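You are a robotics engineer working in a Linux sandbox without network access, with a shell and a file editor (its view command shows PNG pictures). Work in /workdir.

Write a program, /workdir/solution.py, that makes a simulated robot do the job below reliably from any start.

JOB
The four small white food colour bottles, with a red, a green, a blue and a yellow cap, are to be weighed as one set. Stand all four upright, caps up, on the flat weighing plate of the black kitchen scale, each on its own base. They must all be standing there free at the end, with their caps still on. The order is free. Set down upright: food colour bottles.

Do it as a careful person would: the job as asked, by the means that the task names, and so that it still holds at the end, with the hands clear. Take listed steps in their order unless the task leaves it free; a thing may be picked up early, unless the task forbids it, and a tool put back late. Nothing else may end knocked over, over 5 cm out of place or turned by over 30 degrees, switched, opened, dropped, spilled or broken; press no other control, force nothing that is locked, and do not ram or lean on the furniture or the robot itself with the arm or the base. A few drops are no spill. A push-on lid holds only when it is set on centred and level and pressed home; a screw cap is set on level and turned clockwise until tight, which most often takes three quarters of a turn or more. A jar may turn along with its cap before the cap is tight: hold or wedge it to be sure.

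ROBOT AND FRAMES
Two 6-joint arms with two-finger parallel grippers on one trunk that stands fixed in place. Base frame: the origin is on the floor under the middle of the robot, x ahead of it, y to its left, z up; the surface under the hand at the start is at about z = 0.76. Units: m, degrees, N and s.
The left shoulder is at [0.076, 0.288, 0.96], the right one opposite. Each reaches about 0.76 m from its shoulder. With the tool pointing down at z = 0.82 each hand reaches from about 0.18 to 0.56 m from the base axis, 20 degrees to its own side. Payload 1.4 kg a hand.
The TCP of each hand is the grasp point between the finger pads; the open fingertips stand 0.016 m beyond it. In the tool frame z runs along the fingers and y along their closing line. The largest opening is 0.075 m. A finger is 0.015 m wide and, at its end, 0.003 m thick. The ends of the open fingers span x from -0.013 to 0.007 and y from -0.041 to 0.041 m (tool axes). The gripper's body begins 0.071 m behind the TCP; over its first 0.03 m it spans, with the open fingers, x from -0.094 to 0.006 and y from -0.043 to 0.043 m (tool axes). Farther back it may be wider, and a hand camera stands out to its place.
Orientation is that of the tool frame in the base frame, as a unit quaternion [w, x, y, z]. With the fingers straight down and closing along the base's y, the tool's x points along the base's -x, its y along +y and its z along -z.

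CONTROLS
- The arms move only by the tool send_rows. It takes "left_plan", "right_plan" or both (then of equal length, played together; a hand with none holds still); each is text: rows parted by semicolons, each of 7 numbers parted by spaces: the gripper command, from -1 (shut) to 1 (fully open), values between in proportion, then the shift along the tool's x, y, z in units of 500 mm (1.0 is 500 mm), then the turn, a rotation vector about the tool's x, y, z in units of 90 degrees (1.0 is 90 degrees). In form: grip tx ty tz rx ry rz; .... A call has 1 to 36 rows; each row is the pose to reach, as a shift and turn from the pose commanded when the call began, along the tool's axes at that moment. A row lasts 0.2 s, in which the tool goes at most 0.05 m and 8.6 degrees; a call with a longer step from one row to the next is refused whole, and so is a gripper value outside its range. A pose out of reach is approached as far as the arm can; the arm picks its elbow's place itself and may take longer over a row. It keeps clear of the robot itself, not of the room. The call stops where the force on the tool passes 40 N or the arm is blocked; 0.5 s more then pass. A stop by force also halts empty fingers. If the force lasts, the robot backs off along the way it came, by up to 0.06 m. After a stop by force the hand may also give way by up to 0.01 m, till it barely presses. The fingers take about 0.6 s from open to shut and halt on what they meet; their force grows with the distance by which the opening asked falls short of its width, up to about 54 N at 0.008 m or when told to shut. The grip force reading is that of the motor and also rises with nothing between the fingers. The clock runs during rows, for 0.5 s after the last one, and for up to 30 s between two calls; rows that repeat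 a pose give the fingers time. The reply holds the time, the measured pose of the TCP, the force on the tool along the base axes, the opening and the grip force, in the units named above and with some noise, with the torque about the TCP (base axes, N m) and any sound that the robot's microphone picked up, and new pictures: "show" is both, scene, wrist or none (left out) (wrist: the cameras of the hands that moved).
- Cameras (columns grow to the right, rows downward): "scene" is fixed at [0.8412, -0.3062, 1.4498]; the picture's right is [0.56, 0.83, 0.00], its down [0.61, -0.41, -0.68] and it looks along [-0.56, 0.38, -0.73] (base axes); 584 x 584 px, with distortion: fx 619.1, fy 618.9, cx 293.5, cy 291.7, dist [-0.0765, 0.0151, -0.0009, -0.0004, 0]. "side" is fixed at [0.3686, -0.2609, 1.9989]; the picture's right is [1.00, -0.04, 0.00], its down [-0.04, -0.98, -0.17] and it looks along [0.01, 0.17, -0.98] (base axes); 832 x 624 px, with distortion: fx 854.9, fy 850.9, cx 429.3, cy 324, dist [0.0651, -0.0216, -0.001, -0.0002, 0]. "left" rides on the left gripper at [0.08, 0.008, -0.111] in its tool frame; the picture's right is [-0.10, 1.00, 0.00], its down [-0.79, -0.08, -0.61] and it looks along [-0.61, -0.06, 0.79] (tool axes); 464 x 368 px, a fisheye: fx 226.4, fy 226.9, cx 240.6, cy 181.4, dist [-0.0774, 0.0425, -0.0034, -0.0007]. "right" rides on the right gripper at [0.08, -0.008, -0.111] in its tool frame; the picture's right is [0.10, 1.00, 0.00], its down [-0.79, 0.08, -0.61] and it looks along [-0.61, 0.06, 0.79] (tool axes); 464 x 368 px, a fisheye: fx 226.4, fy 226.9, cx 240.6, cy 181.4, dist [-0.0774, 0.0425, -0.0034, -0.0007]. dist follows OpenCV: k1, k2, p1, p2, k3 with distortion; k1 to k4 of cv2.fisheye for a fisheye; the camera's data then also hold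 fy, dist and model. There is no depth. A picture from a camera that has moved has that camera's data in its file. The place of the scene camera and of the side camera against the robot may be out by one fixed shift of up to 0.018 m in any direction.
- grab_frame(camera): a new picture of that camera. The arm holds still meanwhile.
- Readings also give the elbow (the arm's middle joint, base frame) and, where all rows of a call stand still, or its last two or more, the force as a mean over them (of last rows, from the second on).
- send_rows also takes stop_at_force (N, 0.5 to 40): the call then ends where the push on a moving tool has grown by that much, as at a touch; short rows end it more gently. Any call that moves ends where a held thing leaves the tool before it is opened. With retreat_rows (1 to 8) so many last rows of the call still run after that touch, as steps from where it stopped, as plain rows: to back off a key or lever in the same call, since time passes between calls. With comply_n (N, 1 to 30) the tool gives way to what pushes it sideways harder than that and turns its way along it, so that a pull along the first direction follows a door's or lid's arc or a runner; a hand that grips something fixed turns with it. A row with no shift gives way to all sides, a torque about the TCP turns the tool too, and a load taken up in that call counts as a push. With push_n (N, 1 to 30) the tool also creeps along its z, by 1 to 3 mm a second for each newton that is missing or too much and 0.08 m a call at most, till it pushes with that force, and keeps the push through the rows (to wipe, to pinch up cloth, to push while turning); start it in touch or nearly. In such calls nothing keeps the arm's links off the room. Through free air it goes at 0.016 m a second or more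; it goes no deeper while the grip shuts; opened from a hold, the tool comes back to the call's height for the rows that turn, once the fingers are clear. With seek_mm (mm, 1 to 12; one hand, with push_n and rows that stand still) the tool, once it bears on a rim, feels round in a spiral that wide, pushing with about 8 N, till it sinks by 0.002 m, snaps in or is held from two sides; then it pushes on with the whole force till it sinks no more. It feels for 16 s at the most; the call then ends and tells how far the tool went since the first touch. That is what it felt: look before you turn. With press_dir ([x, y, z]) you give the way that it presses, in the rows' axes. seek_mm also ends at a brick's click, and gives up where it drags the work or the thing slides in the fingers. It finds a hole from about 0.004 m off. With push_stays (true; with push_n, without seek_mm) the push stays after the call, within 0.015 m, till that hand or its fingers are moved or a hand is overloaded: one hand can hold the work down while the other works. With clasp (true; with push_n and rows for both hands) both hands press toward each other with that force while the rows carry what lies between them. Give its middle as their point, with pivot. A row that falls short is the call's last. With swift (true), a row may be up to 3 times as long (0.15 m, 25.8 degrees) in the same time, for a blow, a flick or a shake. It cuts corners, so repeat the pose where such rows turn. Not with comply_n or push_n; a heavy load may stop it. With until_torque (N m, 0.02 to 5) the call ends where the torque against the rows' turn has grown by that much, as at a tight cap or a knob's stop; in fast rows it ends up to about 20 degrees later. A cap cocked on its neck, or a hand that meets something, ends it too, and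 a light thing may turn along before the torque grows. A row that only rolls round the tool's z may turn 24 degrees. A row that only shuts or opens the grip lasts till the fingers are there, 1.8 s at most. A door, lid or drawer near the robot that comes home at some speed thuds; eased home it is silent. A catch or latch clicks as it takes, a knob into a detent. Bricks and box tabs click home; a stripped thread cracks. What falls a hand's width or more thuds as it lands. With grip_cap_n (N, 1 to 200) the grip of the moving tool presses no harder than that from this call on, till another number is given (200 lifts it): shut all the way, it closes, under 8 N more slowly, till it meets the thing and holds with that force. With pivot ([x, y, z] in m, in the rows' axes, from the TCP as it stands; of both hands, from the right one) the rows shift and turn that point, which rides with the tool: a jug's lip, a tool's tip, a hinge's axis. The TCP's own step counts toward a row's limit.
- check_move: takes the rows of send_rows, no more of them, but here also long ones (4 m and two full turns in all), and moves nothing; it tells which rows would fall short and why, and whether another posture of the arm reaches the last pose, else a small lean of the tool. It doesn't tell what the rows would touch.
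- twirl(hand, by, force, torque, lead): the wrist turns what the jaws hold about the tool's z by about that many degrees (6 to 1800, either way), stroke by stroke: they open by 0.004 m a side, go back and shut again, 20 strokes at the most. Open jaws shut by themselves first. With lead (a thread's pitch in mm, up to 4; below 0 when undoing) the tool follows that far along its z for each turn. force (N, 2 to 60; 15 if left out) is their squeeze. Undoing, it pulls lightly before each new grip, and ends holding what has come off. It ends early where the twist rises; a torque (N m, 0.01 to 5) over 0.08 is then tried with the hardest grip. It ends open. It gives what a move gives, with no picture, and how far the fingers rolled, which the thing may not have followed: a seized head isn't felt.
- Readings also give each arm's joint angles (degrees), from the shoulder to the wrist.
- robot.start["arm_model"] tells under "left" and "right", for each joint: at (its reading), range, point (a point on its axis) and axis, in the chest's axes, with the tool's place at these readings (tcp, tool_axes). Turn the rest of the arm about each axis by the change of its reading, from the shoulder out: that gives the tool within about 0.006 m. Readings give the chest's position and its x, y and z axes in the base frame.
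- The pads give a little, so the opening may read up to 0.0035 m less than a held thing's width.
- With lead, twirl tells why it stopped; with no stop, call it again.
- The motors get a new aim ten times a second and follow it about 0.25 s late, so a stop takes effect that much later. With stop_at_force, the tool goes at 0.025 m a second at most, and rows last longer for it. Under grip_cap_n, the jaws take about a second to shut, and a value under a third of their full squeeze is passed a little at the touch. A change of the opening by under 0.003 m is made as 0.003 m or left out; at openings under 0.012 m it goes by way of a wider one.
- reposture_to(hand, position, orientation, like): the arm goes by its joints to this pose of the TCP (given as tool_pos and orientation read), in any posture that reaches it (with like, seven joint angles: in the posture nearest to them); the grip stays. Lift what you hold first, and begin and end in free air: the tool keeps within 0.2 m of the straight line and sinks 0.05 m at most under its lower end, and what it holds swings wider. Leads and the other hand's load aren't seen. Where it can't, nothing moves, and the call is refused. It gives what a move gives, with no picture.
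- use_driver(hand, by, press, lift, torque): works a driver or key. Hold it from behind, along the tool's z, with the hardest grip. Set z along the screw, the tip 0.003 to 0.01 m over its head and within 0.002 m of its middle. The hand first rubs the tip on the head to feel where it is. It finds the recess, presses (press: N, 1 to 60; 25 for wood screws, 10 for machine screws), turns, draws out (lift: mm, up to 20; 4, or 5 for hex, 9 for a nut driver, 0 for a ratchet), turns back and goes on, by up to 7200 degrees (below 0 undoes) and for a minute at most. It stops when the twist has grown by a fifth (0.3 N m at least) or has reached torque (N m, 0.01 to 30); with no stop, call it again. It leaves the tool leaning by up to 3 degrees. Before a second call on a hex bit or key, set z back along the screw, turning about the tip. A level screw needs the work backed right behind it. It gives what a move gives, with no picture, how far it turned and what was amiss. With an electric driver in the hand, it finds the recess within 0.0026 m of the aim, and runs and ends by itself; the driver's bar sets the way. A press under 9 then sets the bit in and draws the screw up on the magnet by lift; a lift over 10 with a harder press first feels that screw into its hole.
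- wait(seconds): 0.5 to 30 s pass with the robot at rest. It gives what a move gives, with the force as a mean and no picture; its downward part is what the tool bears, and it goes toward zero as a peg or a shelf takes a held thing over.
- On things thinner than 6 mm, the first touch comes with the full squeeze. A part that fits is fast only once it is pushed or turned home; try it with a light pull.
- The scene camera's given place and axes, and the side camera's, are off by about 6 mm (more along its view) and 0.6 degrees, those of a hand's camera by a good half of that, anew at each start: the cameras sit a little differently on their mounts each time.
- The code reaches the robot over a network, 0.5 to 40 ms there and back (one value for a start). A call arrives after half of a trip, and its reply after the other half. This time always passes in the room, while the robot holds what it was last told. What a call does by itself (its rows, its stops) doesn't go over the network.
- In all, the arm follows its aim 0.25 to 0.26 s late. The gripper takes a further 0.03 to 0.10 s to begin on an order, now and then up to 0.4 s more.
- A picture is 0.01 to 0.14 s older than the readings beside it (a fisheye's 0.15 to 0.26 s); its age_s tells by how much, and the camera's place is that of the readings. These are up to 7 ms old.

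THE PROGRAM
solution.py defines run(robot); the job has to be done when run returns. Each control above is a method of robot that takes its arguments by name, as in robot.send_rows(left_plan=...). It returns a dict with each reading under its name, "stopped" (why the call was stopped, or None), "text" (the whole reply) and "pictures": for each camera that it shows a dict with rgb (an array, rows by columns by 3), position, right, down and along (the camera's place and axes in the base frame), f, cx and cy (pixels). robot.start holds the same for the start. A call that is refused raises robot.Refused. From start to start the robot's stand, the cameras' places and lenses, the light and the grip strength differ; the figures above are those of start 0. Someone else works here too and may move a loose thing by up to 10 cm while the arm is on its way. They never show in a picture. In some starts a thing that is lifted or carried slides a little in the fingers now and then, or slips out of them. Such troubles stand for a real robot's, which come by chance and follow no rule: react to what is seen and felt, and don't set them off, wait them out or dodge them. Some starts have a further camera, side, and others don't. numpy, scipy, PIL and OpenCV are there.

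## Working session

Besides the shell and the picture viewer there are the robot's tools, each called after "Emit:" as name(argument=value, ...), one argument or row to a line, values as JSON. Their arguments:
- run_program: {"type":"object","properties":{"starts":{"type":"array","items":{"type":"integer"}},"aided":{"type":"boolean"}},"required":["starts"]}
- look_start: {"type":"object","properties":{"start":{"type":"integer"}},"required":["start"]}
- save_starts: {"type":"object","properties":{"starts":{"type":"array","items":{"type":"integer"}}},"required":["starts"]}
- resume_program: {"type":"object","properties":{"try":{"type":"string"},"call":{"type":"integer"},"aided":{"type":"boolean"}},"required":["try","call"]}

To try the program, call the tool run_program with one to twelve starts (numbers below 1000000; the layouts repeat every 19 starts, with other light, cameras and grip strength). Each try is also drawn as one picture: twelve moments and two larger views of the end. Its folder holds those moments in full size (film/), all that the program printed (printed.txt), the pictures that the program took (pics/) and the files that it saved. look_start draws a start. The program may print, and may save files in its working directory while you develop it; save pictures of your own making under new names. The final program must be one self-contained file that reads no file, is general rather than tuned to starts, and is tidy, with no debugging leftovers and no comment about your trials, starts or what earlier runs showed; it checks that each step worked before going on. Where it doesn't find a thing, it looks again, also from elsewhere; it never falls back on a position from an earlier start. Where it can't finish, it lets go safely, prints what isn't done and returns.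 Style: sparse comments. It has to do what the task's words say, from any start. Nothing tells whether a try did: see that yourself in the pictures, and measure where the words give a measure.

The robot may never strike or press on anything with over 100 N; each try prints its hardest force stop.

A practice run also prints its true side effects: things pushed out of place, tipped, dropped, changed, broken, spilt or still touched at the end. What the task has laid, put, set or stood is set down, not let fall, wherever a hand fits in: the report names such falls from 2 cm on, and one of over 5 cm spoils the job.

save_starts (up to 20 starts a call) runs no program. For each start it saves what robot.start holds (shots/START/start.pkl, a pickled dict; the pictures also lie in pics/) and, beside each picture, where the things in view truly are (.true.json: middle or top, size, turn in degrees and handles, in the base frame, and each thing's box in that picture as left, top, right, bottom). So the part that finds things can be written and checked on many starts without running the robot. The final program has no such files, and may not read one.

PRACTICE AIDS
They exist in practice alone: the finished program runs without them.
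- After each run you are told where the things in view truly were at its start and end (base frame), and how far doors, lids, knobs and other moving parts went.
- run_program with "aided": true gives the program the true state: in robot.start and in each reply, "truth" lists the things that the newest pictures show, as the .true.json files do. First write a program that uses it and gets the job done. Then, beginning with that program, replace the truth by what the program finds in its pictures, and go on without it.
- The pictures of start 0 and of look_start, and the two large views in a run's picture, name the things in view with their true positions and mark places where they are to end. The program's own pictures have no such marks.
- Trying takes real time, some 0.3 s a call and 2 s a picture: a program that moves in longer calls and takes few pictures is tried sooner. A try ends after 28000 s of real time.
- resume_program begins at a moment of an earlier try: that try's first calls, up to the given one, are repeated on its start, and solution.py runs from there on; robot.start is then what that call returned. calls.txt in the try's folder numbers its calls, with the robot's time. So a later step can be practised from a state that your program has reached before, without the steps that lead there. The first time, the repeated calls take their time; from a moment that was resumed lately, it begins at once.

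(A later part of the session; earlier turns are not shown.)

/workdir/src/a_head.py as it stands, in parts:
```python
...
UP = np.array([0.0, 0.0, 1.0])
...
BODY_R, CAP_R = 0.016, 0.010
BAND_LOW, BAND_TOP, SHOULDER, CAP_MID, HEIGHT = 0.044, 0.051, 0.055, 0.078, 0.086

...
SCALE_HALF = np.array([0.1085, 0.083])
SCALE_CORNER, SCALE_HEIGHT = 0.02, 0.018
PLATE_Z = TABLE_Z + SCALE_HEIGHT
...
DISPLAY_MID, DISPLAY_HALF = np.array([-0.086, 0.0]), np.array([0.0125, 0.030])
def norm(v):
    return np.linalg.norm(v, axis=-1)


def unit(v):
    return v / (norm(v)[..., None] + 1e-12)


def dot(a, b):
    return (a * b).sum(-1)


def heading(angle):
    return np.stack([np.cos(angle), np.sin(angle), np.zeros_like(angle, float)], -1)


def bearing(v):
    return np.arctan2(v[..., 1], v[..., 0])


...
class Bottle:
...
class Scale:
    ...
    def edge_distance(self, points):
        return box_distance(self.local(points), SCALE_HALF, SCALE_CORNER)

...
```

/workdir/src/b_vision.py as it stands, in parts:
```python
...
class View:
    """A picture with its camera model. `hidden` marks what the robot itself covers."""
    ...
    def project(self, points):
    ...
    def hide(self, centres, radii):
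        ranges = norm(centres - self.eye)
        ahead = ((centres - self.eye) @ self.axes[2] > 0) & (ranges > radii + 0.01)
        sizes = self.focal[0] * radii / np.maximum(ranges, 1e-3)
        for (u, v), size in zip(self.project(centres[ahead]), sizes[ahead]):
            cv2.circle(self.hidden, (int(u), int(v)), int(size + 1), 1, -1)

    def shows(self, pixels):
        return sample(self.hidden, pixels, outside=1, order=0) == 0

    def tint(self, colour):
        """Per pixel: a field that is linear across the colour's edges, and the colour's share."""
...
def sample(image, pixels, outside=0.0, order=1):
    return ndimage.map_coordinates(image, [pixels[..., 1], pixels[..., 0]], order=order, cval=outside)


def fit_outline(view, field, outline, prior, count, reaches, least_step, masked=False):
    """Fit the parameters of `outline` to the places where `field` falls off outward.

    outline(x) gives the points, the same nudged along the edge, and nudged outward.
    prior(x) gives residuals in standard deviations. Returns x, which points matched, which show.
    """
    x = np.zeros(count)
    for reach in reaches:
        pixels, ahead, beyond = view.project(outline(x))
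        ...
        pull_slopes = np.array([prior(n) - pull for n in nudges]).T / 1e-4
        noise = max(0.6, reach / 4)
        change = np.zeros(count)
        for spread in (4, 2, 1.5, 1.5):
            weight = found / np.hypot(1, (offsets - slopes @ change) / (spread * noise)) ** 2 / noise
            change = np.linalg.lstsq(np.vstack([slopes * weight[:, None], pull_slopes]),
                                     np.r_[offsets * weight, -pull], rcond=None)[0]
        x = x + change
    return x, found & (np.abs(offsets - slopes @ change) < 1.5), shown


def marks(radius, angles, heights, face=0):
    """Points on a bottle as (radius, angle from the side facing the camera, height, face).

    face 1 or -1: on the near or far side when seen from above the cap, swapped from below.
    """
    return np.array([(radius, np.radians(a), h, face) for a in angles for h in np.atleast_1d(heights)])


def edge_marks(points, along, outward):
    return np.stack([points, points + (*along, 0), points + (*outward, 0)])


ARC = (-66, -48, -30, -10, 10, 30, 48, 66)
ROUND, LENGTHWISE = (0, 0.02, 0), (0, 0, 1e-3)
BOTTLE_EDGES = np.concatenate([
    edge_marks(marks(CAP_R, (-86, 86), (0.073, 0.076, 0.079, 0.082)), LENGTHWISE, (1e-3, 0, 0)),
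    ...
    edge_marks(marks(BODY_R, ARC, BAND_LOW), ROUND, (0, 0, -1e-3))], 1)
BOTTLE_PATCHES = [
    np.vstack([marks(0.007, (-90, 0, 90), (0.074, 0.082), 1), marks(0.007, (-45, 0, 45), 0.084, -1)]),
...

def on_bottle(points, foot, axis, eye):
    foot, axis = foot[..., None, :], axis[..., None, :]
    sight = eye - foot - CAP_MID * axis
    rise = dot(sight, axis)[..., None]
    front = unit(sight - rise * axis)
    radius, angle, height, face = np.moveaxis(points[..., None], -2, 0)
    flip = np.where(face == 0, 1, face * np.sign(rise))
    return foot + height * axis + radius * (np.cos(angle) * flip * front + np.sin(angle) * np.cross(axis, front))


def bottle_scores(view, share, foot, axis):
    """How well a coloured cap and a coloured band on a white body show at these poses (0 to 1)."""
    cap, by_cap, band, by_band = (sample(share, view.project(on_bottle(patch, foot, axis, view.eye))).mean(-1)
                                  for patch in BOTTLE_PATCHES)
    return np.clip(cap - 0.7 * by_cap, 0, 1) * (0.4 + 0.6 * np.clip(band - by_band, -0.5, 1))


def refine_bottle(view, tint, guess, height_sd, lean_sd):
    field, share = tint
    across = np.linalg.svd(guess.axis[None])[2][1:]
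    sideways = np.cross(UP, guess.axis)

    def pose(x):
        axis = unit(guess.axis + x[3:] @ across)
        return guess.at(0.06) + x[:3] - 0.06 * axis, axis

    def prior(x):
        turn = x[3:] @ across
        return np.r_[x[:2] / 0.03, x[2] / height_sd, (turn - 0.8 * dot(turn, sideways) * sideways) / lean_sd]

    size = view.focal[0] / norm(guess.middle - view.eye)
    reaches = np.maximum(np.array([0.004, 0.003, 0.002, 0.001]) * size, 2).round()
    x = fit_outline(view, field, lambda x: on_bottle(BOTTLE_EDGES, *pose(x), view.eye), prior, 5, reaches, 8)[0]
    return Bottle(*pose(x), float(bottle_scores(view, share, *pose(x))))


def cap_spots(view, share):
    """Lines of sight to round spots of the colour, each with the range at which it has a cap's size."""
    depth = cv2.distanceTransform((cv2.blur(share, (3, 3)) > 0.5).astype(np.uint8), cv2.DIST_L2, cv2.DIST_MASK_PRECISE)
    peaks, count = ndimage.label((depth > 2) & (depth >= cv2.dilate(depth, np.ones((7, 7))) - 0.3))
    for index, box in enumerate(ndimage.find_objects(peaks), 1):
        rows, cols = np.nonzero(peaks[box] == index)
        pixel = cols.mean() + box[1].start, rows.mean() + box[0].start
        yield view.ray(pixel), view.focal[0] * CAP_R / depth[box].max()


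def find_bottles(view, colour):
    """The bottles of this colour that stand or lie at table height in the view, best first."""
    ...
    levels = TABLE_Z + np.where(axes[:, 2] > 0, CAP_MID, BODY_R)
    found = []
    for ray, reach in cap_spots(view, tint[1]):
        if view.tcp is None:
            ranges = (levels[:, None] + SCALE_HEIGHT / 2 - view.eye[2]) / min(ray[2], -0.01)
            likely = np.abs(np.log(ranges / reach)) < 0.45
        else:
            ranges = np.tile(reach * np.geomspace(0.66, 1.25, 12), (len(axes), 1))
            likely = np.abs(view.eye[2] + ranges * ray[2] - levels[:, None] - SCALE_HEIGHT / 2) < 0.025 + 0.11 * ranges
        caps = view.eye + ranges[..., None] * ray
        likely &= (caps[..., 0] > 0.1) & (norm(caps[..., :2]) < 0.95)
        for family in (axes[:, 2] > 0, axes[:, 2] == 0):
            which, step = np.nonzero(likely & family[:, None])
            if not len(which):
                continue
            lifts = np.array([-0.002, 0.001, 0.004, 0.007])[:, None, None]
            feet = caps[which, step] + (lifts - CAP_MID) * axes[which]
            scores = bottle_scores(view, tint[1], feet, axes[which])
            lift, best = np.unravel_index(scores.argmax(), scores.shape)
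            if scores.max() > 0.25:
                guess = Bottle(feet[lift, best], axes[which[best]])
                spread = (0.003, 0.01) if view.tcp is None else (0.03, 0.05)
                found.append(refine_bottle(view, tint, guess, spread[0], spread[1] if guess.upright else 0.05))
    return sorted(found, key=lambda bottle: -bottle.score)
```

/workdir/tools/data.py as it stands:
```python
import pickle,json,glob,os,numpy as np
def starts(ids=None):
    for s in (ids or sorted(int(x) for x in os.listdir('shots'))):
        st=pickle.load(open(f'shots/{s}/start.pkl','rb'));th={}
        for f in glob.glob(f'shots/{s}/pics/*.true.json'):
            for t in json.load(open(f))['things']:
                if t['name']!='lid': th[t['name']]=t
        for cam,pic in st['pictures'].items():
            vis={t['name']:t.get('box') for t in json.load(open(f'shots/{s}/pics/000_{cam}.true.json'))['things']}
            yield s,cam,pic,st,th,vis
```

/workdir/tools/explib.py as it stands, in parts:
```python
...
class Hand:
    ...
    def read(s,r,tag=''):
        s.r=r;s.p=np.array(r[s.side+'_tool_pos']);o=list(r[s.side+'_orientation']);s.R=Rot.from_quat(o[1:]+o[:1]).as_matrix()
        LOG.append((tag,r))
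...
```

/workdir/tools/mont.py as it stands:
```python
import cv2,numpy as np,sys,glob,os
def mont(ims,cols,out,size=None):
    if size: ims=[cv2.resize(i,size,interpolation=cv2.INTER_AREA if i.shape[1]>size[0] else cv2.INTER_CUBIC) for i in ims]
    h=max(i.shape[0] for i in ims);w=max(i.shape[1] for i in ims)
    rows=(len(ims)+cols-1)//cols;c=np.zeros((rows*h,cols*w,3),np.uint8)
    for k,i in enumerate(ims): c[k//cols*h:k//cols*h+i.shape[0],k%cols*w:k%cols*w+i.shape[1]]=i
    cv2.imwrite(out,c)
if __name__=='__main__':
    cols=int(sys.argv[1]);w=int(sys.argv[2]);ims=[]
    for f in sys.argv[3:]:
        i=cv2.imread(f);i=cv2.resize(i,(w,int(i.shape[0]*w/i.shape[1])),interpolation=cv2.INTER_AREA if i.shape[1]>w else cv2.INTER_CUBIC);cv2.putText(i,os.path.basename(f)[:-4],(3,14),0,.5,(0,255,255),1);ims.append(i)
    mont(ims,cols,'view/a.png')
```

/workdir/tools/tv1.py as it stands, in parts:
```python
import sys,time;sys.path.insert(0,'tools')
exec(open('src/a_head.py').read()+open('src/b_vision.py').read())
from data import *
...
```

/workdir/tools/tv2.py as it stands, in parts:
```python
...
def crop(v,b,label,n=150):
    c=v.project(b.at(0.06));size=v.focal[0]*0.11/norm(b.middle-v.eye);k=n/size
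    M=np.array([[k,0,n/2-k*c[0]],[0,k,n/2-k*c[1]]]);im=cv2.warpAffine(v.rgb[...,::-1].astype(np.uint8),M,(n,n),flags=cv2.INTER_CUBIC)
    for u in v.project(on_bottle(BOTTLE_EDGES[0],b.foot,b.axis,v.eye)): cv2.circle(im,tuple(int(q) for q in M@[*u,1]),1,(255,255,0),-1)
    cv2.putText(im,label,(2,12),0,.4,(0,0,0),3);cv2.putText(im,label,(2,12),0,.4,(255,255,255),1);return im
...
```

View /workdir/view/a.png

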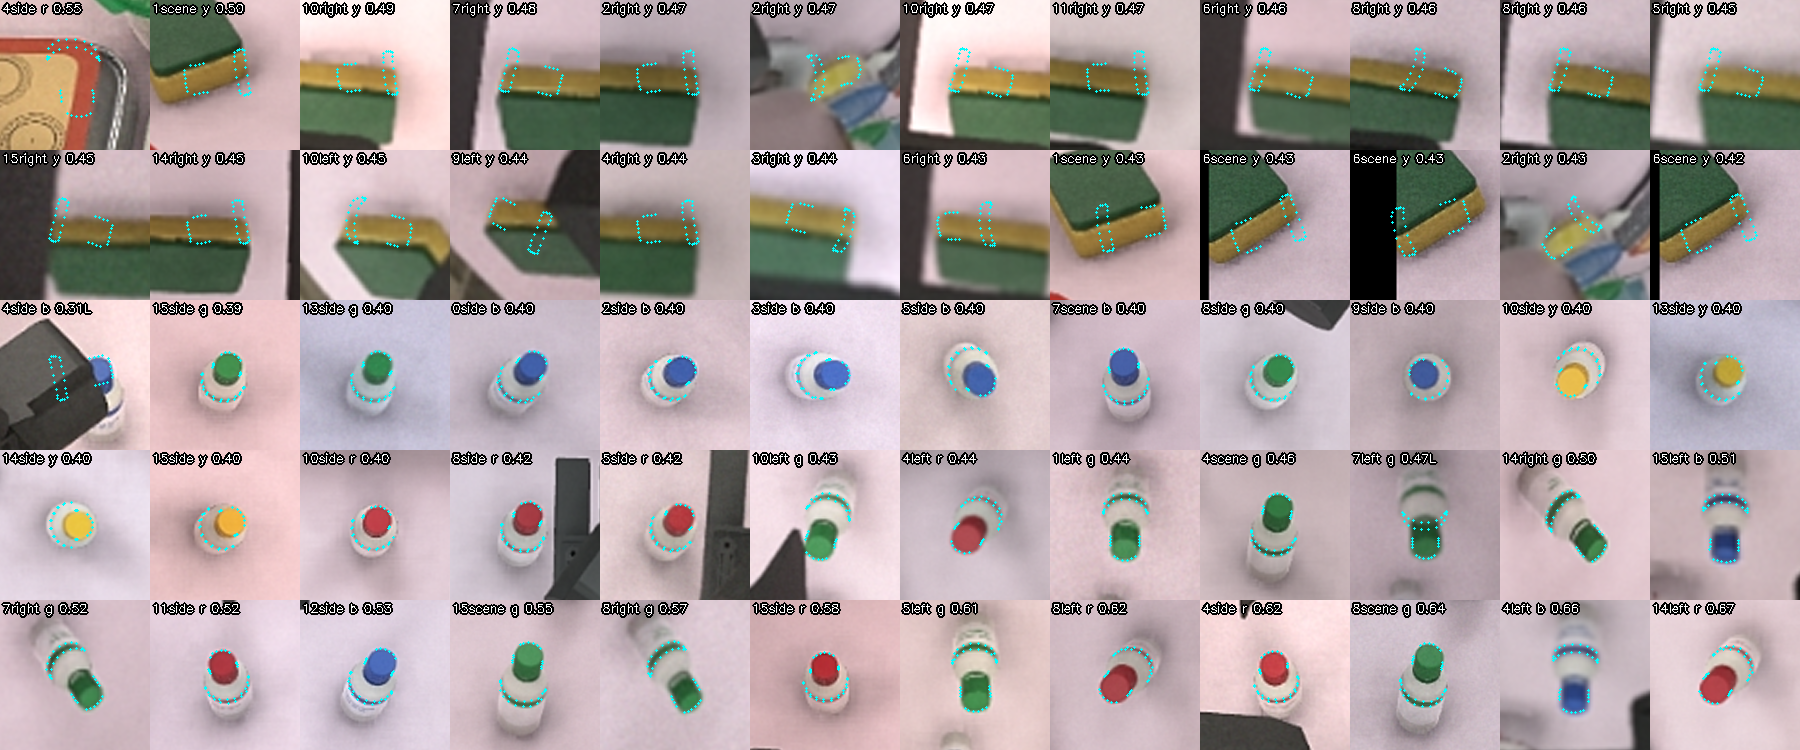

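```bash
cd /workdir; python3 - <<'E'
s=open('src/b_vision.py').read()
a=s.index('BOTTLE_PATCHES = [');b=s.index('def on_bottle')
s=s[:a]+'''CAP_PATCH = np.vstack([marks(0.007, (-90, 0, 90), (0.074, 0.082), 1), marks(0.007, (-45, 0, 45), 0.084, -1)])
BY_CAP_PATCH = np.vstack([marks(0.0135, (-90, 90), (0.074, 0.079, 0.084)), marks(0.013, (-50, 0, 50), 0.089, -1)])
SHOULDER_PATCH = marks(0.015, (-50, -25, 0, 25, 50), 0.058)
BAND_PATCH = marks(BODY_R, ARC, (BAND_LOW + BAND_TOP) / 2)
LABEL_PATCH = np.vstack([marks(BODY_R, ARC[1:-1], 0.038), marks(0.021, (-90, 90), 0.047)])


'''+s[b:]
a=s.index('def bottle_scores');b=s.index('def refine_bottle')
s=s[:a]+'''def bottle_scores(view, tint, foot, axis):
    """How well a coloured cap, a white shoulder and a coloured band show at these poses (0 to 1)."""
    def means(patch):
        pixels = view.project(on_bottle(patch, foot, axis, view.eye))
        return [sample(image, pixels).mean(-1) for image in tint]

    cap, by_cap, shoulder, band, label = map(means, (CAP_PATCH, BY_CAP_PATCH, SHOULDER_PATCH, BAND_PATCH, LABEL_PATCH))
    white = (shoulder[0] + label[0]) / 2
    contrast = (band[0] - white) / np.maximum(cap[0] - white, 10)
    sight = foot + BAND_TOP * axis - view.eye
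    thickness = (BAND_TOP - BAND_LOW) * view.focal[0] * norm(np.cross(sight, axis)) / dot(sight, sight)
    banded = np.clip((contrast + 0.06) / (np.clip(0.2 * thickness - 0.2, 0, 0.8) + 0.1), 0, 1)
    return np.clip(cap[1] - 0.7 * by_cap[1], 0, 1) * (1 - np.maximum(shoulder[1], label[1])) * (0.25 + 0.75 * banded)


'''+s[b:]
s=s.replace("    field, share = tint\n","").replace("fit_outline(view, field, lambda x: on_bottle","fit_outline(view, tint[0], lambda x: on_bottle").replace("bottle_scores(view, share, *pose(x))","bottle_scores(view, tint, *pose(x))").replace("bottle_scores(view, tint[1], feet","bottle_scores(view, tint, feet")
s=s.replace("if scores.max() > 0.25:","if scores.max() > 0.2:")
s+='''def scale_rim(spacing=0.01):
    """Points round the scale's top and their outward directions, in its own axes."""
    inner = SCALE_HALF - SCALE_CORNER
    points, normals = [], []
    for quarter, signs in enumerate(((1, 1), (-1, 1), (-1, -1), (1, -1))):
        corner = inner * signs
        for out in heading(np.radians(90 * quarter + np.array([15, 45, 75])))[:, :2]:
            points.append(corner + SCALE_CORNER * out)
            normals.append(out)
        out, along = heading(np.radians(90 * quarter + np.array([90, 180])))[:, :2]
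        for step in np.arange(spacing / 2, 2 * abs(inner @ along), spacing):
            points.append(corner + SCALE_CORNER * out + step * along)
            normals.append(out)
    return np.array(points), np.array(normals)


RIM, RIM_OUT = scale_rim()


def display_contrast(view, scale):
    """How much lighter and greener the display's place is than the same place at the other end."""
    grid = np.array(list(itertools.product((-0.6, 0, 0.6), np.linspace(-0.8, 0.8, 7)))) * DISPLAY_HALF + DISPLAY_MID
    lit = view.rgb @ np.float32([-2, 5, -2])
    levels = []
    for sign in (1, -1):
        pixels = view.project(scale.world(sign * grid))
        shown = view.shows(pixels)
        levels.append(np.percentile(sample(lit, pixels[shown]), 70) if shown.sum() > 5 else np.nan)
    return np.nan_to_num((levels[0] - levels[1]) / max(levels[0], levels[1], 1))


def refine_scale(view, guess):
    """Fit the rim. A hand camera's tilt about its TCP is fitted along with it and taken out."""
    on_hand = view.tcp is not None
    pivot = view.tcp if on_hand else view.eye
    spread = np.array([0.03, 0.03, 0.012, 0.06, 0.06, 0.2] if on_hand else [0.03, 0.03, 3e-4, 2e-4, 2e-4, 0.2])

    def outline(x):
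        scale = Scale(guess.top + x[:3], guess.yaw + x[5])
        rim, out = scale.world(RIM), RIM_OUT @ scale.axes
        # Where the rim faces the camera, the dark side wall lies under it.
        rim = rim - np.where(dot(view.eye - rim, out) > 0, 0.7 * SCALE_HEIGHT, 0)[:, None] * UP
        points = np.stack([rim, rim + 1e-3 * np.cross(UP, out), rim + 1e-3 * out])
        return pivot + (points - pivot) @ Rotation.from_rotvec([x[3], x[4], 0]).as_matrix()

    grey = view.rgb.mean(-1)
    size = view.focal[0] / norm(guess.top - view.eye)
    reaches = np.maximum(np.array([0.016, 0.012, 0.008, 0.005, 0.003]) * size, 3).round()
    x, matched, shown = fit_outline(view, -grey, outline, lambda x: x / spread, 6, reaches,
                                    0.1 * np.percentile(grey, 80), masked=True)
    return Scale(guess.top + x[:3], guess.yaw + x[5], matched.sum() / (0.75 * shown.sum() + 0.25 * len(shown)))


def find_scale(view, near=None):
    """The scale as a dark slab of the right outline on a lighter table, or None."""
    cell = 0.005
    middle, span = (np.array([0.5, 0.0]), (0.5, 0.7)) if near is None else (near.top[:2], (0.28, 0.28))
    xs, ys = (middle[i] + np.arange(-span[i], span[i], cell) for i in (0, 1))
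    pixels = view.project(np.stack(np.meshgrid(xs, ys, [PLATE_Z], indexing='ij'), -1)[:, :, 0])
    shown = view.shows(pixels)
    if shown.sum() < 500:
        return None
    grey = sample(view.rgb.mean(-1), pixels)
    light = np.where(shown, np.clip(4 * grey / np.percentile(grey[shown], 85) - 2.3, -1, 1), 0).astype(np.float32)
    offsets = np.stack(np.meshgrid(*[np.arange(-32, 33) * cell] * 2, [0], indexing='ij'), -1)[:, :, 0]
    peaks = []
    for yaw in np.radians(np.arange(-90, 90, 5)):
        rim = Scale(np.zeros(3), yaw).edge_distance(offsets)
        inside, outside = (rim < -0.002) & (rim > -0.022), (rim > 0.004) & (rim < 0.024)
        kernel = np.float32(outside / outside.sum() - inside / inside.sum())
        match = cv2.filter2D(light, -1, kernel, borderType=cv2.BORDER_CONSTANT)
        i, j = np.unravel_index(match.argmax(), match.shape)
        peaks.append(Scale(np.array([xs[i], ys[j], PLATE_Z]), yaw, match[i, j]))
    guess = max(peaks, key=lambda peak: peak.score)
    if guess.score < 0.5:
        return None
    scale = refine_scale(view, guess)
    usual = bearing(scale.top) if near is None else near.yaw
    if display_contrast(view, guess) + (0.2 if near is None else 0.8) * np.cos(scale.yaw - usual) < 0:
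        scale.yaw += np.pi
    return scale


'''
open('src/b_vision.py','w').write(s)
E
cat > src/c_arm.py <<'E'
# ---------------------------------------------------------------- the arms' shape and reach

@dataclass
class Pose:
    """One or many poses of a tool: positions (..., 3) and axes as columns (..., 3, 3)."""
    p: np.ndarray
    R: np.ndarray

    def __getitem__(self, index):
        return Pose(self.p[index], self.R[index])

    def moved(self, shift):
        p = self.p + shift
        return Pose(p, np.broadcast_to(self.R, p.shape + (3,)))

    def world(self, points):
        return self.p[..., None, :] + points @ np.swapaxes(self.R, -1, -2)

    def carry(self, bottle):
        """A bottle that is given in the tool's axes, in the base frame."""
        return Bottle(self.p + self.R @ bottle.foot, self.R @ bottle.axis, bottle.score)

    def relative(self, bottle):
        return Bottle((bottle.foot - self.p) @ self.R, bottle.axis @ self.R, bottle.score)


def tool_axes(toward, tilt, up=UP):
    """Fingers pointing against `up`, leaning by `tilt` toward `toward`, closing across both."""
    tilt = np.asarray(tilt, float)[..., None]
    z = toward * np.sin(tilt) - up * np.cos(tilt)
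    y = np.broadcast_to(np.cross(up, toward), z.shape)
    return np.stack([np.cross(y, z), y, z], -1)


def between(start, end, count):
    """`count` poses from just after `start` up to `end`."""
    turn = Rotation.from_matrix(start.R.T @ end.R).as_rotvec()
    parts = np.arange(1, count + 1)[:, None] / count
    return Pose(start.p + parts * (end.p - start.p), start.R @ Rotation.from_rotvec(parts * turn).as_matrix())


def steps_between(start, end, shift, turn):
    angle = np.degrees(Rotation.from_matrix(start.R.T @ end.R).magnitude())
    return max(1, int(np.ceil(max(norm(end.p - start.p) / shift, angle / turn))))


def rod(start, end, count):
    return np.linspace(start, end, count) / 1000


def hand_spheres(width):
    """The hand as spheres (x, y, z, radius) in the tool's axes; y is first taken from a finger's pad."""
    finger = np.vstack([
        rod((3, 2, 13, 3), (2, 4, -18, 5), 5), rod((-10, 2, 13, 3), (-19, 4, -18, 5), 5),
        rod((-8, 4, -8, 5), (-8, 5, -20, 5), 2), rod((0, 7, -28, 7), (-5, 12, -58, 12), 4),
        rod((-12, 7, -28, 7), (-22, 12, -58, 12), 4), rod((-24, 6, -28, 6), (-42, 12, -58, 12), 4),
        rod((-56, 12, -64, 9), (-87, 12, -66, 8), 3)]) + (0, width / 2, 0, 0)
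    body = [rod((x, -29, -86, 17), (x, 29, -86, 17), 4) for x in (-8, -32, -56, -80)]
    wrist = rod((-44, 0, -110, 33), (-44, 0, -170, 36), 4)
    camera = np.vstack([rod((86, -8, -119, 20), (86, 8, -119, 20), 2), rod((0, 0, -124, 11), (66, 0, -122, 13), 6)])
    return np.vstack([finger, finger * (1, -1, 1, 1), *body, wrist, camera])


class Linkage:
    """Closed-form kinematics of one arm, with its dimensions taken from the robot's own model."""

    def __init__(self, model, chest):
        points, axes = np.array(model['point']), np.array(model['axis'])
        at = np.radians(model['at'])
        self.base = chest + np.r_[points[0, :2], points[1, 2]]
        self.offset = norm(points[1, :2] - points[0, :2])
        upper, fore = points[3] - points[1], points[4] - points[3]
        self.upper, self.fore = norm(upper), norm(fore)
        self.straight = at[3] - np.arccos(dot(unit(upper), unit(fore)))
        wrist = points[5] + axes[5] * dot(points[4] - points[5], axes[5])
        self.neck = norm(wrist - points[4])
        self.tool = np.array(model['tool_axes']) @ (np.array(model['tcp']) - wrist)
        self.limits = np.radians(model['range'])[[1, 3, 4, 5, 6]]

    def solve(self, pose):
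        """The least margin to a joint limit or to the stretched arm (radians), and the joints' places."""
        wrist = pose.p - pose.R @ self.tool
        azimuth = bearing(wrist - self.base)
        out, across = heading(azimuth), heading(azimuth + np.pi / 2)
        z = pose.R[..., 2]
        lean = dot(z, across)
        neck = unit(z - lean[..., None] * across)
        knuckle = wrist - self.neck * neck
        shoulder = self.base + self.offset * out
        r, h = dot(knuckle - shoulder, out), (knuckle - shoulder)[..., 2]
        cosine = (r * r + h * h - self.upper ** 2 - self.fore ** 2) / (2 * self.upper * self.fore)
        bend = np.arccos(np.clip(cosine, -1, 1))
        lift = np.arctan2(r, h) - np.arctan2(self.fore * np.sin(bend), self.upper + self.fore * np.cos(bend))
        pitch = np.pi - np.arctan2(dot(neck, out), -neck[..., 2]) - lift - bend - self.straight
        roll = np.arccos(np.clip(dot(pose.R[..., 1], unit(across - lean[..., None] * z)), -1, 1))
        angles = np.stack([lift, bend + self.straight, pitch, np.arccos(np.clip(lean, -1, 1)), roll], -1)
        margin = np.minimum(angles - self.limits[:, 0], self.limits[:, 1] - angles).min(-1)
        margin = np.minimum(np.minimum(margin, 0.5 * (bend - 0.2)), np.radians(110) - np.abs(azimuth))
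        elbow = shoulder + self.upper * (np.sin(lift)[..., None] * out + np.cos(lift)[..., None] * UP)
        motor = wrist + 0.06 * np.cross(neck, across)
        return margin, (shoulder, elbow, knuckle, wrist, motor)

    def spheres(self, pose, width):
        """Centres (..., n, 3) and radii (n) of the hand and the wrist."""
        hand = hand_spheres(width)
        joints = np.stack(self.solve(pose)[1][2:], -2)
        return np.concatenate([pose.world(hand[:, :3]), joints], -2), np.r_[hand[:, 3], 0.05, 0.04, 0.042]

    def links(self, pose):
        shoulder, elbow, knuckle = self.solve(pose)[1][:3]
        centres = np.vstack([np.linspace(shoulder, elbow, 8), np.linspace(elbow, knuckle, 8)])
        return centres, np.full(len(centres), 0.045)


E
cat > tools/tv3.py <<'E'
import sys,time;sys.path.insert(0,'tools')
exec(open('src/a_head.py').read()+open('src/b_vision.py').read()+open('src/c_arm.py').read())
from data import *
from mont import mont
np.set_printoptions(precision=1,suppress=True,linewidth=200)
def pose_of(r,h):
    o=list(r[h+'_orientation']);return Pose(np.array(r[h+'_tool_pos']),Rotation.from_quat(o[1:]+o[:1]).as_matrix())
def mkview(pic,cam,r,st):
    v=View(pic,tcp=np.array(r[cam+'_tool_pos']) if cam in('left','right') else None)
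    for h in('left','right'):
        L=Linkage(st['arm_model'][h],np.array(st['chest position']));p=pose_of(r,h);c,rad=L.spheres(p,r[h+'_width'])
        if cam==h: n=len(hand_spheres(0))-8;v.hide(c[:n],rad[:n]+.004)
        else:
            c2,r2=L.links(p);v.hide(np.vstack([c,c2]),np.r_[rad,r2]+.02)
    return v
if __name__=='__main__':
  S={};ims=[];t0=time.time();n=0
  for s,cam,pic,st,th,vis in starts():
    v=mkview(pic,cam,st,st);sc=find_scale(v);n+=1
    if s in(0,13): 
        im=v.rgb[...,::-1].astype(np.uint8).copy();im[v.hidden>0,1]+=60;ims.append(im)
    t=np.array(th['kitchen scale']['centre'])+[0,0,.009]
    S.setdefault(cam,[]).append((s,*((sc.top-t)*1000),np.degrees(sc.yaw),sc.score) if sc else (s,0,0,0,0,-1))
  print('time',(time.time()-t0)/n)
  mont(ims,4,'view/a.png',(464,400))
  for k,v in S.items():
    a=np.array(v);ok=(a[:,5]>0)&(np.abs(a[:,1:3]).max(1)<40)&(np.abs(a[:,4])<10)
    print(k,'found',ok.sum(),'none',(a[:,5]<0).sum(),'mean',a[ok,1:5].mean(0),'sd',a[ok,1:5].std(0),'max',np.abs(a[ok,1:5]).max(0),'score',np.percentile(a[ok,5],[0,10,50,90])*100)
    for x in a[~ok&(a[:,5]>=0)]: print('    wrong',x[:5],round(x[5],2))
  st=pickle.load(open('shots/0/start.pkl','rb'))
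  for h in('left','right'):
    L=Linkage(st['arm_model'][h],np.array(st['chest position']));m,j=L.solve(pose_of(st,h));print(np.degrees(m),j[1]*1000,st[h+'_elbow'],j[4]*1000,np.degrees(L.straight))
E
python3 tools/tv1.py; python3 tools/tv3.py
```

```text
time 0.5904160524025942
scene vis 156.0 good pct [0.81 0.85 0.86 0.91 0.99 1.  ] flip [0.31 0.37 0.45 0.51] bad [0.   0.3  0.43 0.46] flip>good 0
   [(25, 'red', 1.0, 0.34, 0.46)]
wrist vis 247.0 good pct [0.   0.   0.25 0.83 0.95 1.  ] flip [0.35 0.46 0.62 0.87] bad [0.33 0.52 0.67 0.91] flip>good 2
   [(0, 'blue', 0.88, 0.55, 0.52), (1, 'green', 0.99, 0.31, 0.56), (2, 'green', 0.95, 0.43, 0.49), (2, 'yellow', 0, 0, 0.5), (3, 'yellow', 0.92, 0.4, 0.5), (4, 'green', 0.89, 0.33, 0.58), (5, 'red', 0.94, 0.36, 0.69), (5, 'red', 0.87, 0.42, 0.53), (5, 'green', 0.98, 0.39, 0.56), (6, 'red', 1.0, 0.36, 0.5), (7, 'red', 0.75, 0.33, 0.46), (8, 'yellow', 0, 0, 0.91), (9, 'yellow', 0.19, 0, 0.48), (10, 'red', 0.86, 0.34, 0.54), (12, 'blue', 0, 0, 0.48), (12, 'yellow', 0.75, 0.39, 0.5), (12, 'red', 0.81, 0.28, 0.57), (13, 'red', 0.84, 0.33, 0.74), (13, 'yellow', 0.16, 0.08, 0.49), (14, 'green', 0.93, 0.44, 0.57), (14, 'red', 0.85, 0.26, 0.61), (14, 'green', 0.98, 0.35, 0.56), (15, 'red', 0.9, 0.41, 0.51), (15, 'red', 0.98, 0.35, 0.45), (16, 'yellow', 0, 0, 0.54)]
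side vis 155.0 good pct [0.   0.65 0.69 0.8  0.95 1.  ] flip [0.31 0.38 0.5  0.56] bad [0.   0.31 0.42 0.45] flip>good 0
   []
time 0.23945254851610231
scene found 39 none 0 mean [-1.3  0.8 -0.   0. ] sd [10.8  9.3  0.1  0.7] max [23.4 20.6  0.3  2.5] score [35.1 54.1 74.3 95.1]
right found 39 none 0 mean [ 3.1 -6.3  5.5  0.5] sd [4.4 6.2 4.9 1.9] max [13.9 20.7 18.9  3.9] score [88.2 90.2 95.4 97.8]
left found 36 none 0 mean [ 6.1  7.9 -5.7 -0.1] sd [12.7 13.6  5.1  2.6] max [29.4 32.8 15.8  6.1] score [78.1 87.3 92.7 97.3]
    wrong [  8.  -39.2 -61.7  15.9 269.5] 0.68
    wrong [ 15.   -3.3 -72.8  -1.9 -84.7] 0.71
    wrong [ 34.  -11.6 -62.7   6.3 -85.7] 0.7
side found 35 none 0 mean [-2.4  0.4  0.   0. ] sd [8.5 8.9 0.  0.2] max [24.  16.2  0.1  0.5] score [50.7 64.1 75.2 85.4]
    wrong [   7.  -279.   127.3    0.   -89.8] 0.3
    wrong [ 19.  333.8 665.7  -0.    5.7] 0.32
    wrong [  20.  -272.5  182.8    0.    89.8] 0.27
    wrong [  31.  -269.5  -14.4    0.   -89.6] 0.31
15.260415245817125 [ 161.8  228.1 1202.5] [0.1622, 0.228, 1.202] [ 416.9   48.  1114.7] 13.739510038431693
5.128206377907571 [  92.2 -285.9 1223.7] [0.092, -0.2862, 1.224] [ 376.8 -161.6 1179. ] 13.76352592069308
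```

View /workdir/view/a.png

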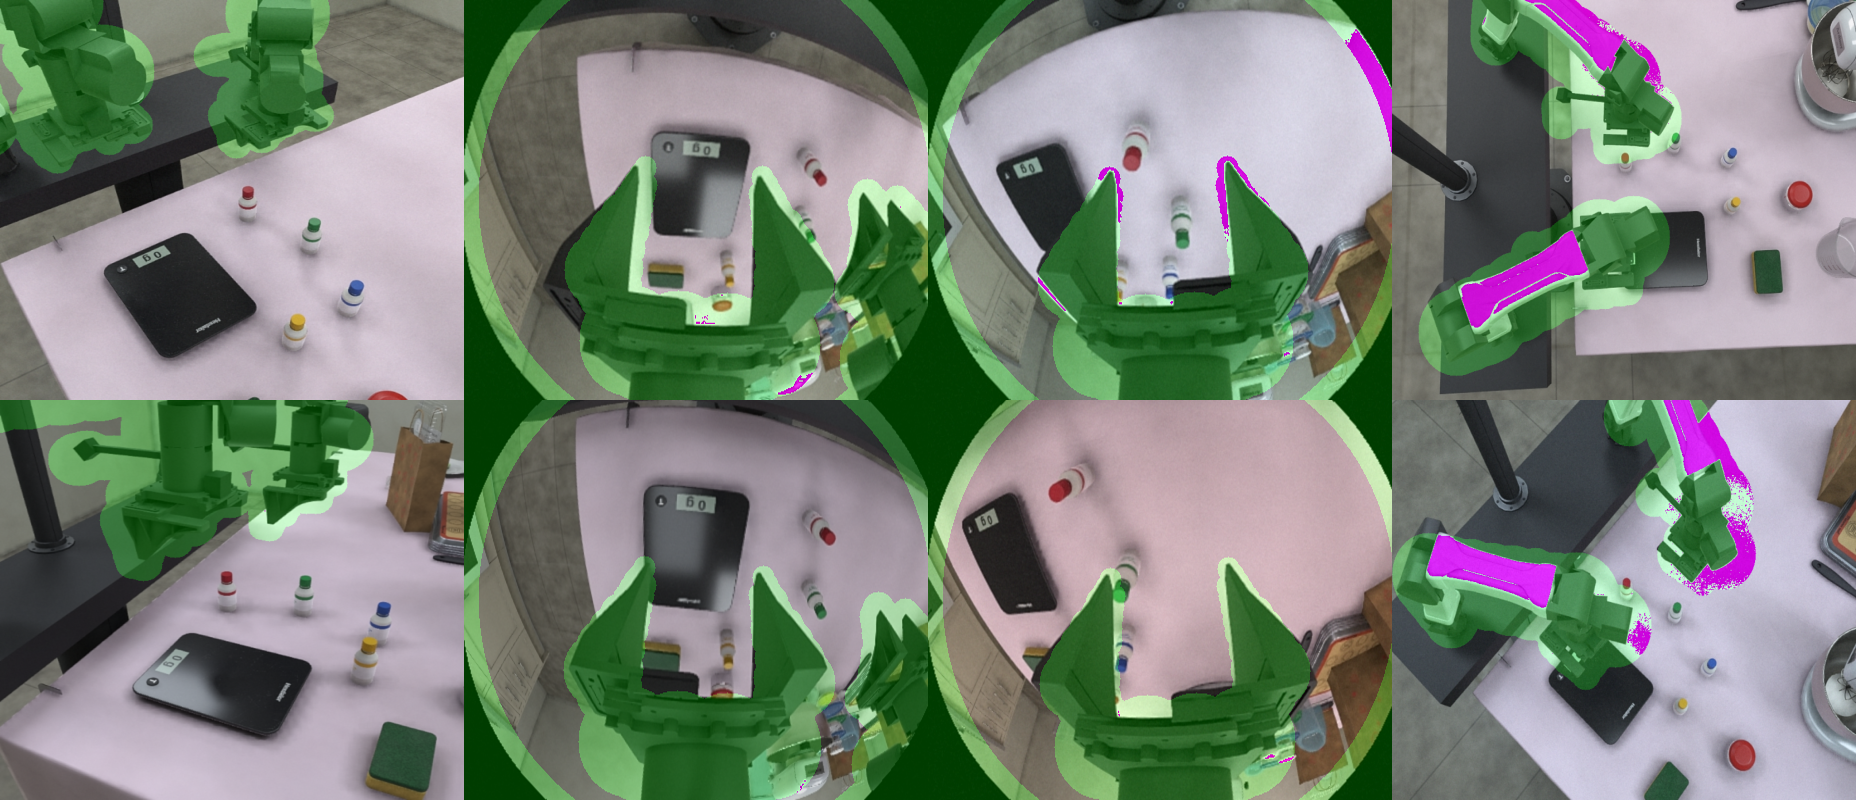

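```bash
cd /workdir; python3 - <<'E'
s=open('src/b_vision.py').read()
a=s.index('BOTTLE_EDGES = ');b=s.index('CAP_PATCH = ')
s=s[:a]+'''SIDE_EDGES = np.concatenate([
    edge_marks(marks(CAP_R, (-86, 86), (0.073, 0.076, 0.079, 0.082)), LENGTHWISE, (1e-3, 0, 0)),
    edge_marks(marks(BODY_R, (-85, 85), (0.046, 0.0475, 0.049)), LENGTHWISE, (1e-3, 0, 0)),
    edge_marks(marks(BODY_R, ARC, BAND_TOP), ROUND, (0, 0, 1e-3)),
    edge_marks(marks(BODY_R, ARC, BAND_LOW), ROUND, (0, 0, -1e-3))], 1)
FREE_EDGES = np.hstack([SIDE_EDGES, edge_marks(marks(CAP_R - 0.0005, ARC[1:-1], HEIGHT, -1), ROUND, (1e-3, 0, 1e-3))])
HELD_EDGES = np.hstack([SIDE_EDGES, edge_marks(marks(CAP_R, ARC[1:-1], CAP_LOW), ROUND, (0, 0, -1e-3))])
'''+s[b:]
a=s.index('def refine_bottle');b=s.index('def cap_spots')
s=s[:a]+'''def refine_bottle(view, tint, guess, edges, hold_place, hold_axis):
    """Fit a bottle's pose; the rows of the two matrices tie its shift and its lean to the guess."""
    across = np.linalg.svd(guess.axis[None])[2][1:]

    def pose(x):
        axis = unit(guess.axis + x[3:] @ across)
        return guess.middle + x[:3] - HEIGHT / 2 * axis, axis

    size = view.focal[0] / norm(guess.middle - view.eye)
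    reaches = np.maximum(np.array([0.003, 0.003, 0.002, 0.001]) * size, 2).round()
    x = fit_outline(view, tint[0], lambda x: on_bottle(edges, *pose(x), view.eye),
                    lambda x: np.r_[hold_place @ x[:3], hold_axis @ (x[3:] @ across)], 5, reaches, 6)[0]
    return Bottle(*pose(x), float(bottle_scores(view, tint, *pose(x))))


def find_held(view, colour, tool, before):
    """Where the bottle sits between the fingers now, in the tool's axes."""
    tint = view.tint(colour)
    slides, shifts, turns = np.array(list(itertools.product(
        np.arange(-0.014, 0.06, 0.002), np.arange(-0.012, 0.0121, 0.004), np.radians(np.arange(-42, 43, 6))))).T
    side = np.cross((0, 1, 0), before.axis)
    axes = np.cos(turns)[:, None] * before.axis + np.sin(turns)[:, None] * side
    middles = before.middle + (slides[:, None] * -UP) @ tool.R * (1, 0, 1) + shifts[:, None] * side
    feet, axes = tool.world(middles - HEIGHT / 2 * axes), axes @ tool.R.T
    scores = bottle_scores(view, tint, feet, axes)
    best = np.argmax(scores * (1 - 0.4 * np.abs(turns)) * (1 - 10 * np.abs(shifts)))
    guess = Bottle(feet[best], axes[best])
    found = refine_bottle(view, tint, guess, HELD_EDGES, tool.R.T / [[0.008], [0.005], [0.008]],
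                          tool.R.T / [[0.1], [0.03], [0.1]])
    return tool.relative(found)


'''+s[b:]
s=s.replace('''                spread = (0.003, 0.01) if view.tcp is None else (0.03, 0.05)
                found.append(refine_bottle(view, tint, guess, spread[0], spread[1] if guess.upright else 0.05))
''','''                height, lean = (0.003, 0.01) if view.tcp is None else (0.03, 0.05)
                leans = np.array([lean, lean, lean] if guess.upright else [0.2, 0.2, 0.05])
                found.append(refine_bottle(view, tint, guess, FREE_EDGES,
                                           np.diag(1 / np.array([0.03, 0.03, height])), np.diag(1 / leans)))
''')
s=s.replace('''        likely &= (caps[..., 0] > 0.1)''','''        likely &= (caps[..., 0] > 0.1)''').replace('''< 0.025 + 0.11 * ranges
''','''< 0.025 + 0.11 * ranges
            likely &= ranges < 0.5
''')
s=s.replace("def fit_outline(view, field, outline, prior, count, reaches, least_step, masked=False):","def fit_outline(view, field, outline, prior, count, reaches, least_step, masked=False):")
s=s.replace("return x, found & (np.abs(offsets - slopes @ change) < 1.5), shown","return x, found & (np.abs(offsets - slopes @ change) < reaches[-1] - 0.6), shown")
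s=s.replace("np.array([0.016, 0.012, 0.008, 0.005, 0.003]) * size, 3)","np.array([0.016, 0.012, 0.008, 0.006, 0.006]) * size, 3)")
open('src/b_vision.py','w').write(s)
s=open('src/a_head.py').read()
s=s.replace("BAND_LOW, BAND_TOP, SHOULDER, CAP_MID, HEIGHT = 0.044, 0.051, 0.055, 0.078, 0.086","BAND_LOW, BAND_TOP, SHOULDER, CAP_LOW, CAP_MID, HEIGHT = 0.044, 0.051, 0.055, 0.070, 0.078, 0.086")
open('src/a_head.py','w').write(s)
E
sed -i 's/BOTTLE_EDGES/FREE_EDGES/' tools/tv2.py
cat > tools/tv4.py <<'E'
import sys;sys.path.insert(0,'tools')
from tv3 import *
from tv2 import crop
np.set_printoptions(precision=1,suppress=True,linewidth=200)
ims=[]
for run in ['003_start0']+[f'004_start{i}' for i in (1,2,3,6)]:
    log=pickle.load(open(f'runs/{run}/log.pkl','rb'));st=log[0][1];last=st;line=''
    for tag,r in log:
        if 'right_tool_pos' in r: last=r
        if tag not in('pre','pre2','at','lift','low','shut') or 'right' not in r.get('pictures',{}) or 'right_tool_pos' in r: continue
        pic=r['pictures']['right'];v=mkview(pic,'right',last,st);P=pose_of(last,'right');th={t['name']:t for t in r['truth']}
        n=min([k for k in th if 'bottle' in k],key=lambda k:norm(np.array(th[k]['centre'])-P.p-(0.1*P.R[:,2] if 'pre' in tag else 0)));c=n.split()[0];t=np.array(th[n]['centre'])
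        if tag=='pre': print(line);line=f'{run[-1]} {c[0]}'
        if tag in('pre','pre2','at'):
            f=find_bottles(v,c)
            if not f: line+=f' {tag} none';continue
            b=f[0];line+=f' {tag} {(b.at(.0415)-t)*1000} lean{np.degrees(b.axis[:2])} s{b.score:.2f}';ax=b.axis
        else:
            if tag in('lift','shut'):
                a=np.array([-1,0,-1])*[P.R[2,0]*-1,0,P.R[2,2]*-1];a=unit(P.R[2]*[1,0,1]);bf=Bottle(-0.04*a,a)
            h=find_held(v,c,P,bf);b=P.carry(h);line+=f' |{tag} {(b.at(.0415)-t)*1000} rot{np.degrees(np.cross(bf.axis,h.axis))[1]:.0f}/{th[n]["tilt"]} y{h.middle[1]*1000:.1f} s{b.score:.2f}'
        if run[-1] in '03': ims.append(crop(v,b,f'{tag} {b.score:.2f}',200))
    print(line)
mont(ims[:27],9,'view/a.png')
E
python3 tools/tv4.py
```

```text
0 y pre [-3.7 -9.5  5.7] lean[0.5 0.2] s0.87 pre2 [-3.6 -6.6  7. ] lean[-0.7  0.3] s1.00 at [-4.6 -3.6  5.8] lean[-0.3  0.2] s0.98 |shut [-8.3  1.2  5. ] rot-1/0 y-0.4 s0.55 |lift [-8.5  0.3  7.4] rot2/2 y-0.3 s0.61 |low [-2.5 -4.4  4.3] rot-1/0 y-5.1 s1.00
0 r pre [ 5.  -8.5  8.4] lean[0.3 3.3] s0.87 pre2 [ 2.2 -7.7 11.1] lean[-0.1  1.5] s0.93 at [ 1.3 -2.7  8.5] lean[1.6 3.9] s1.00 |shut [-1.5 -6.6 11.4] rot2/0 y-5.5 s0.77 |lift [-0.8 -5.8 12.4] rot4/2 y-5.3 s0.90 |low [-4.4 -6.   7.6] rot7/2 y-5.5 s0.92

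1 y pre [10.4 16.9  3.2] lean[1.6 0.8] s0.80 pre2 [ 5.4 14.6  6. ] lean[ 0.5 -0.5] s0.91 |lift [10. 16.  0.] rot-7/2 y2.5 s1.00 |low [11.7  7.6 -1.2] rot-7/1 y2.2 s0.92
1 b pre [ 8.1 22.6 11.9] lean[0.4 0.1] s0.83 pre2 [ 1.5 18.6 11.6] lean[-0.  -0.9] s0.87 |lift [-2.9 14.1 11.9] rot2/2 y1.7 s0.67 |low [-0.2  9.3  7.2] rot3/1 y1.8 s0.67
1 g pre [ 0.6 27.9  5.5] lean[ 0.7 -0.4] s0.82 pre2 [-3.5 21.9  8.3] lean[ 0.7 -1.1] s0.81 |lift [ 1.  24.   1.9] rot-7/2 y2.8 s0.98 |low [11.5 10.2 -1.5] rot-7/2 y3.4 s0.92
1 r pre [-4.2 32.2  3.2] lean[1.2 1.7] s0.88 pre2 [-6.2 25.6  7.5] lean[1.  0.5] s0.90 |lift [-3.7 26.9  2.8] rot-8/2 y2.5 s0.99 |low [ 8.4 16.6 -0.6] rot-8/1 y2.5 s1.00

2 y pre [-1.3 -5.3 -5.5] lean[2.5 1.4] s0.86 pre2 [ 0.6 -4.4 -4.1] lean[1.7 0.4] s0.91 |lift [ 2.8 -4.3 -0.8] rot5/3 y-1.1 s0.72 |low [ 2.8 -4.9 -5. ] rot7/0 y-1.4 s0.87
2 b pre [ 0.8 -6.6 -6. ] lean[1.3 1.3] s0.88 pre2 [ 3.3 -4.9 -4.9] lean[0.7 0.9] s1.00 |lift [ 5.4 -5.5 -2.1] rot4/2 y-1.3 s1.00 |low [ 8.7 -2.6 -8.6] rot6/0 y-0.8 s0.89
2 g pre [  1.2 -10.   -4.2] lean[2.4 2.4] s0.85 pre2 [ 3.3 -7.4 -3. ] lean[1.8 1.5] s0.85 |lift [  9.2   0.3 -11.6] rot-4/0 y0.1 s0.94 |low [ 13.1   1.9 -10.9] rot-3/0 y-0.2 s0.92
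2 r pre [  3.2 -10.6  -6.5] lean[3.2 3.3] s0.88 pre2 [ 5.9 -9.7 -3.1] lean[2.2 3.3] s0.85 |lift [12.   0.4 -8.6] rot-1/2 y-0.2 s0.99 |low [ 11.7   0.9 -10.8] rot-1/0 y-0.7 s1.00

3 y pre [ 0.   4.1 -1.2] lean[ 2.7 -1.8] s0.77 pre2 [-1.3  0.8 -0.3] lean[ 0.2 -2.6] s0.98 |lift [-2.2 -2.4  2.5] rot1/2 y0.5 s0.82 |low [-2.5 -0.3 -1.5] rot2/2 y1.1 s0.92
3 b pre [-3.8  6.8  0.3] lean[ 0.8 -2.1] s0.83 pre2 [-1.2  2.   1.6] lean[-0.4 -4. ] s1.00 |lift [2.3 2.1 2.3] rot2/3 y0.4 s1.00 |low [-1.5 -0.7 -1.1] rot2/2 y-0.2 s0.99
3 g pre [-6.4  5.3 -2.1] lean[ 3.5 -0.3] s0.77 pre2 [-4.4  1.8  1.7] lean[ 2.3 -1.6] s0.85 |lift [ 5.3  7.8 -7.4] rot-7/7 y1.4 s0.94
3 g pre [-7.3  5.7 -4.4] lean[ 3.5 -1.9] s0.78 pre2 [ 219.2   52.4 -132.4] lean[-57.2  -3.2] s0.22 |lift [ 57.8  10.9 132.1] rot-40/90 y-0.1 s0.00
3 r pre [-7.4  1.7 -4.2] lean[4.2 2.1] s0.70 pre2 [-5.7  0.   0.3] lean[ 2.8 -1.6] s0.98 |lift [ 41.3  41.9 128.5] rot-7/90 y0.3 s0.01

6 y pre [-7.7  1.4  3. ] lean[ 2.2 -1.2] s0.77 pre2 [-6.9 -0.5  4.1] lean[ 0.4 -2.1] s0.97 |lift [-1.   1.1  2.2] rot-9/2 y1.7 s1.00
6 y pre [-7.  -1.1  5.4] lean[ 0.2 -1.4] s0.91 pre2 [-7.2 -2.2  4.8] lean[-0.7 -1.9] s1.00 |lift [-10.8  -3.7  -9.6] rot6/6 y1.3 s0.15 |low [ 10.4  -0.5 -15.4] rot-6/3 y-2.2 s0.24
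6 b pre [-8.9  1.9  4.5] lean[-0.1 -2.9] s0.97 pre2 [-7.3 -0.3  4.2] lean[ 0.4 -2.7] s1.00 |lift [-14.6 -10.8 -30.2] rot-9/2 y-2.2 s0.23 |low [-10.8  -8.9 -36.5] rot-1/1 y-2.9 s0.11
6 g pre [-9.3  1.6  4.9] lean[ 2.3 -0.3] s0.76 pre2 [-8.7 -1.   6.8] lean[ 1.2 -2.1] s0.98 |lift [ -7.2  -7.8 -35.9] rot11/2 y0.4 s0.18 |low [-23.4  -6.4 -28.2] rot-12/2 y0.9 s0.23
6 r pre [-9.   2.5  0.4] lean[4.7 2.3] s0.79 pre2 [-8.9 -0.8  7. ] lean[2.3 0. ] s0.94 |lift [ 2.4  6.9 -5.5] rot18/2 y2.3 s0.04 |low [ -9.4  -2.8 -10.7] rot7/2 y1.2 s0.12
```

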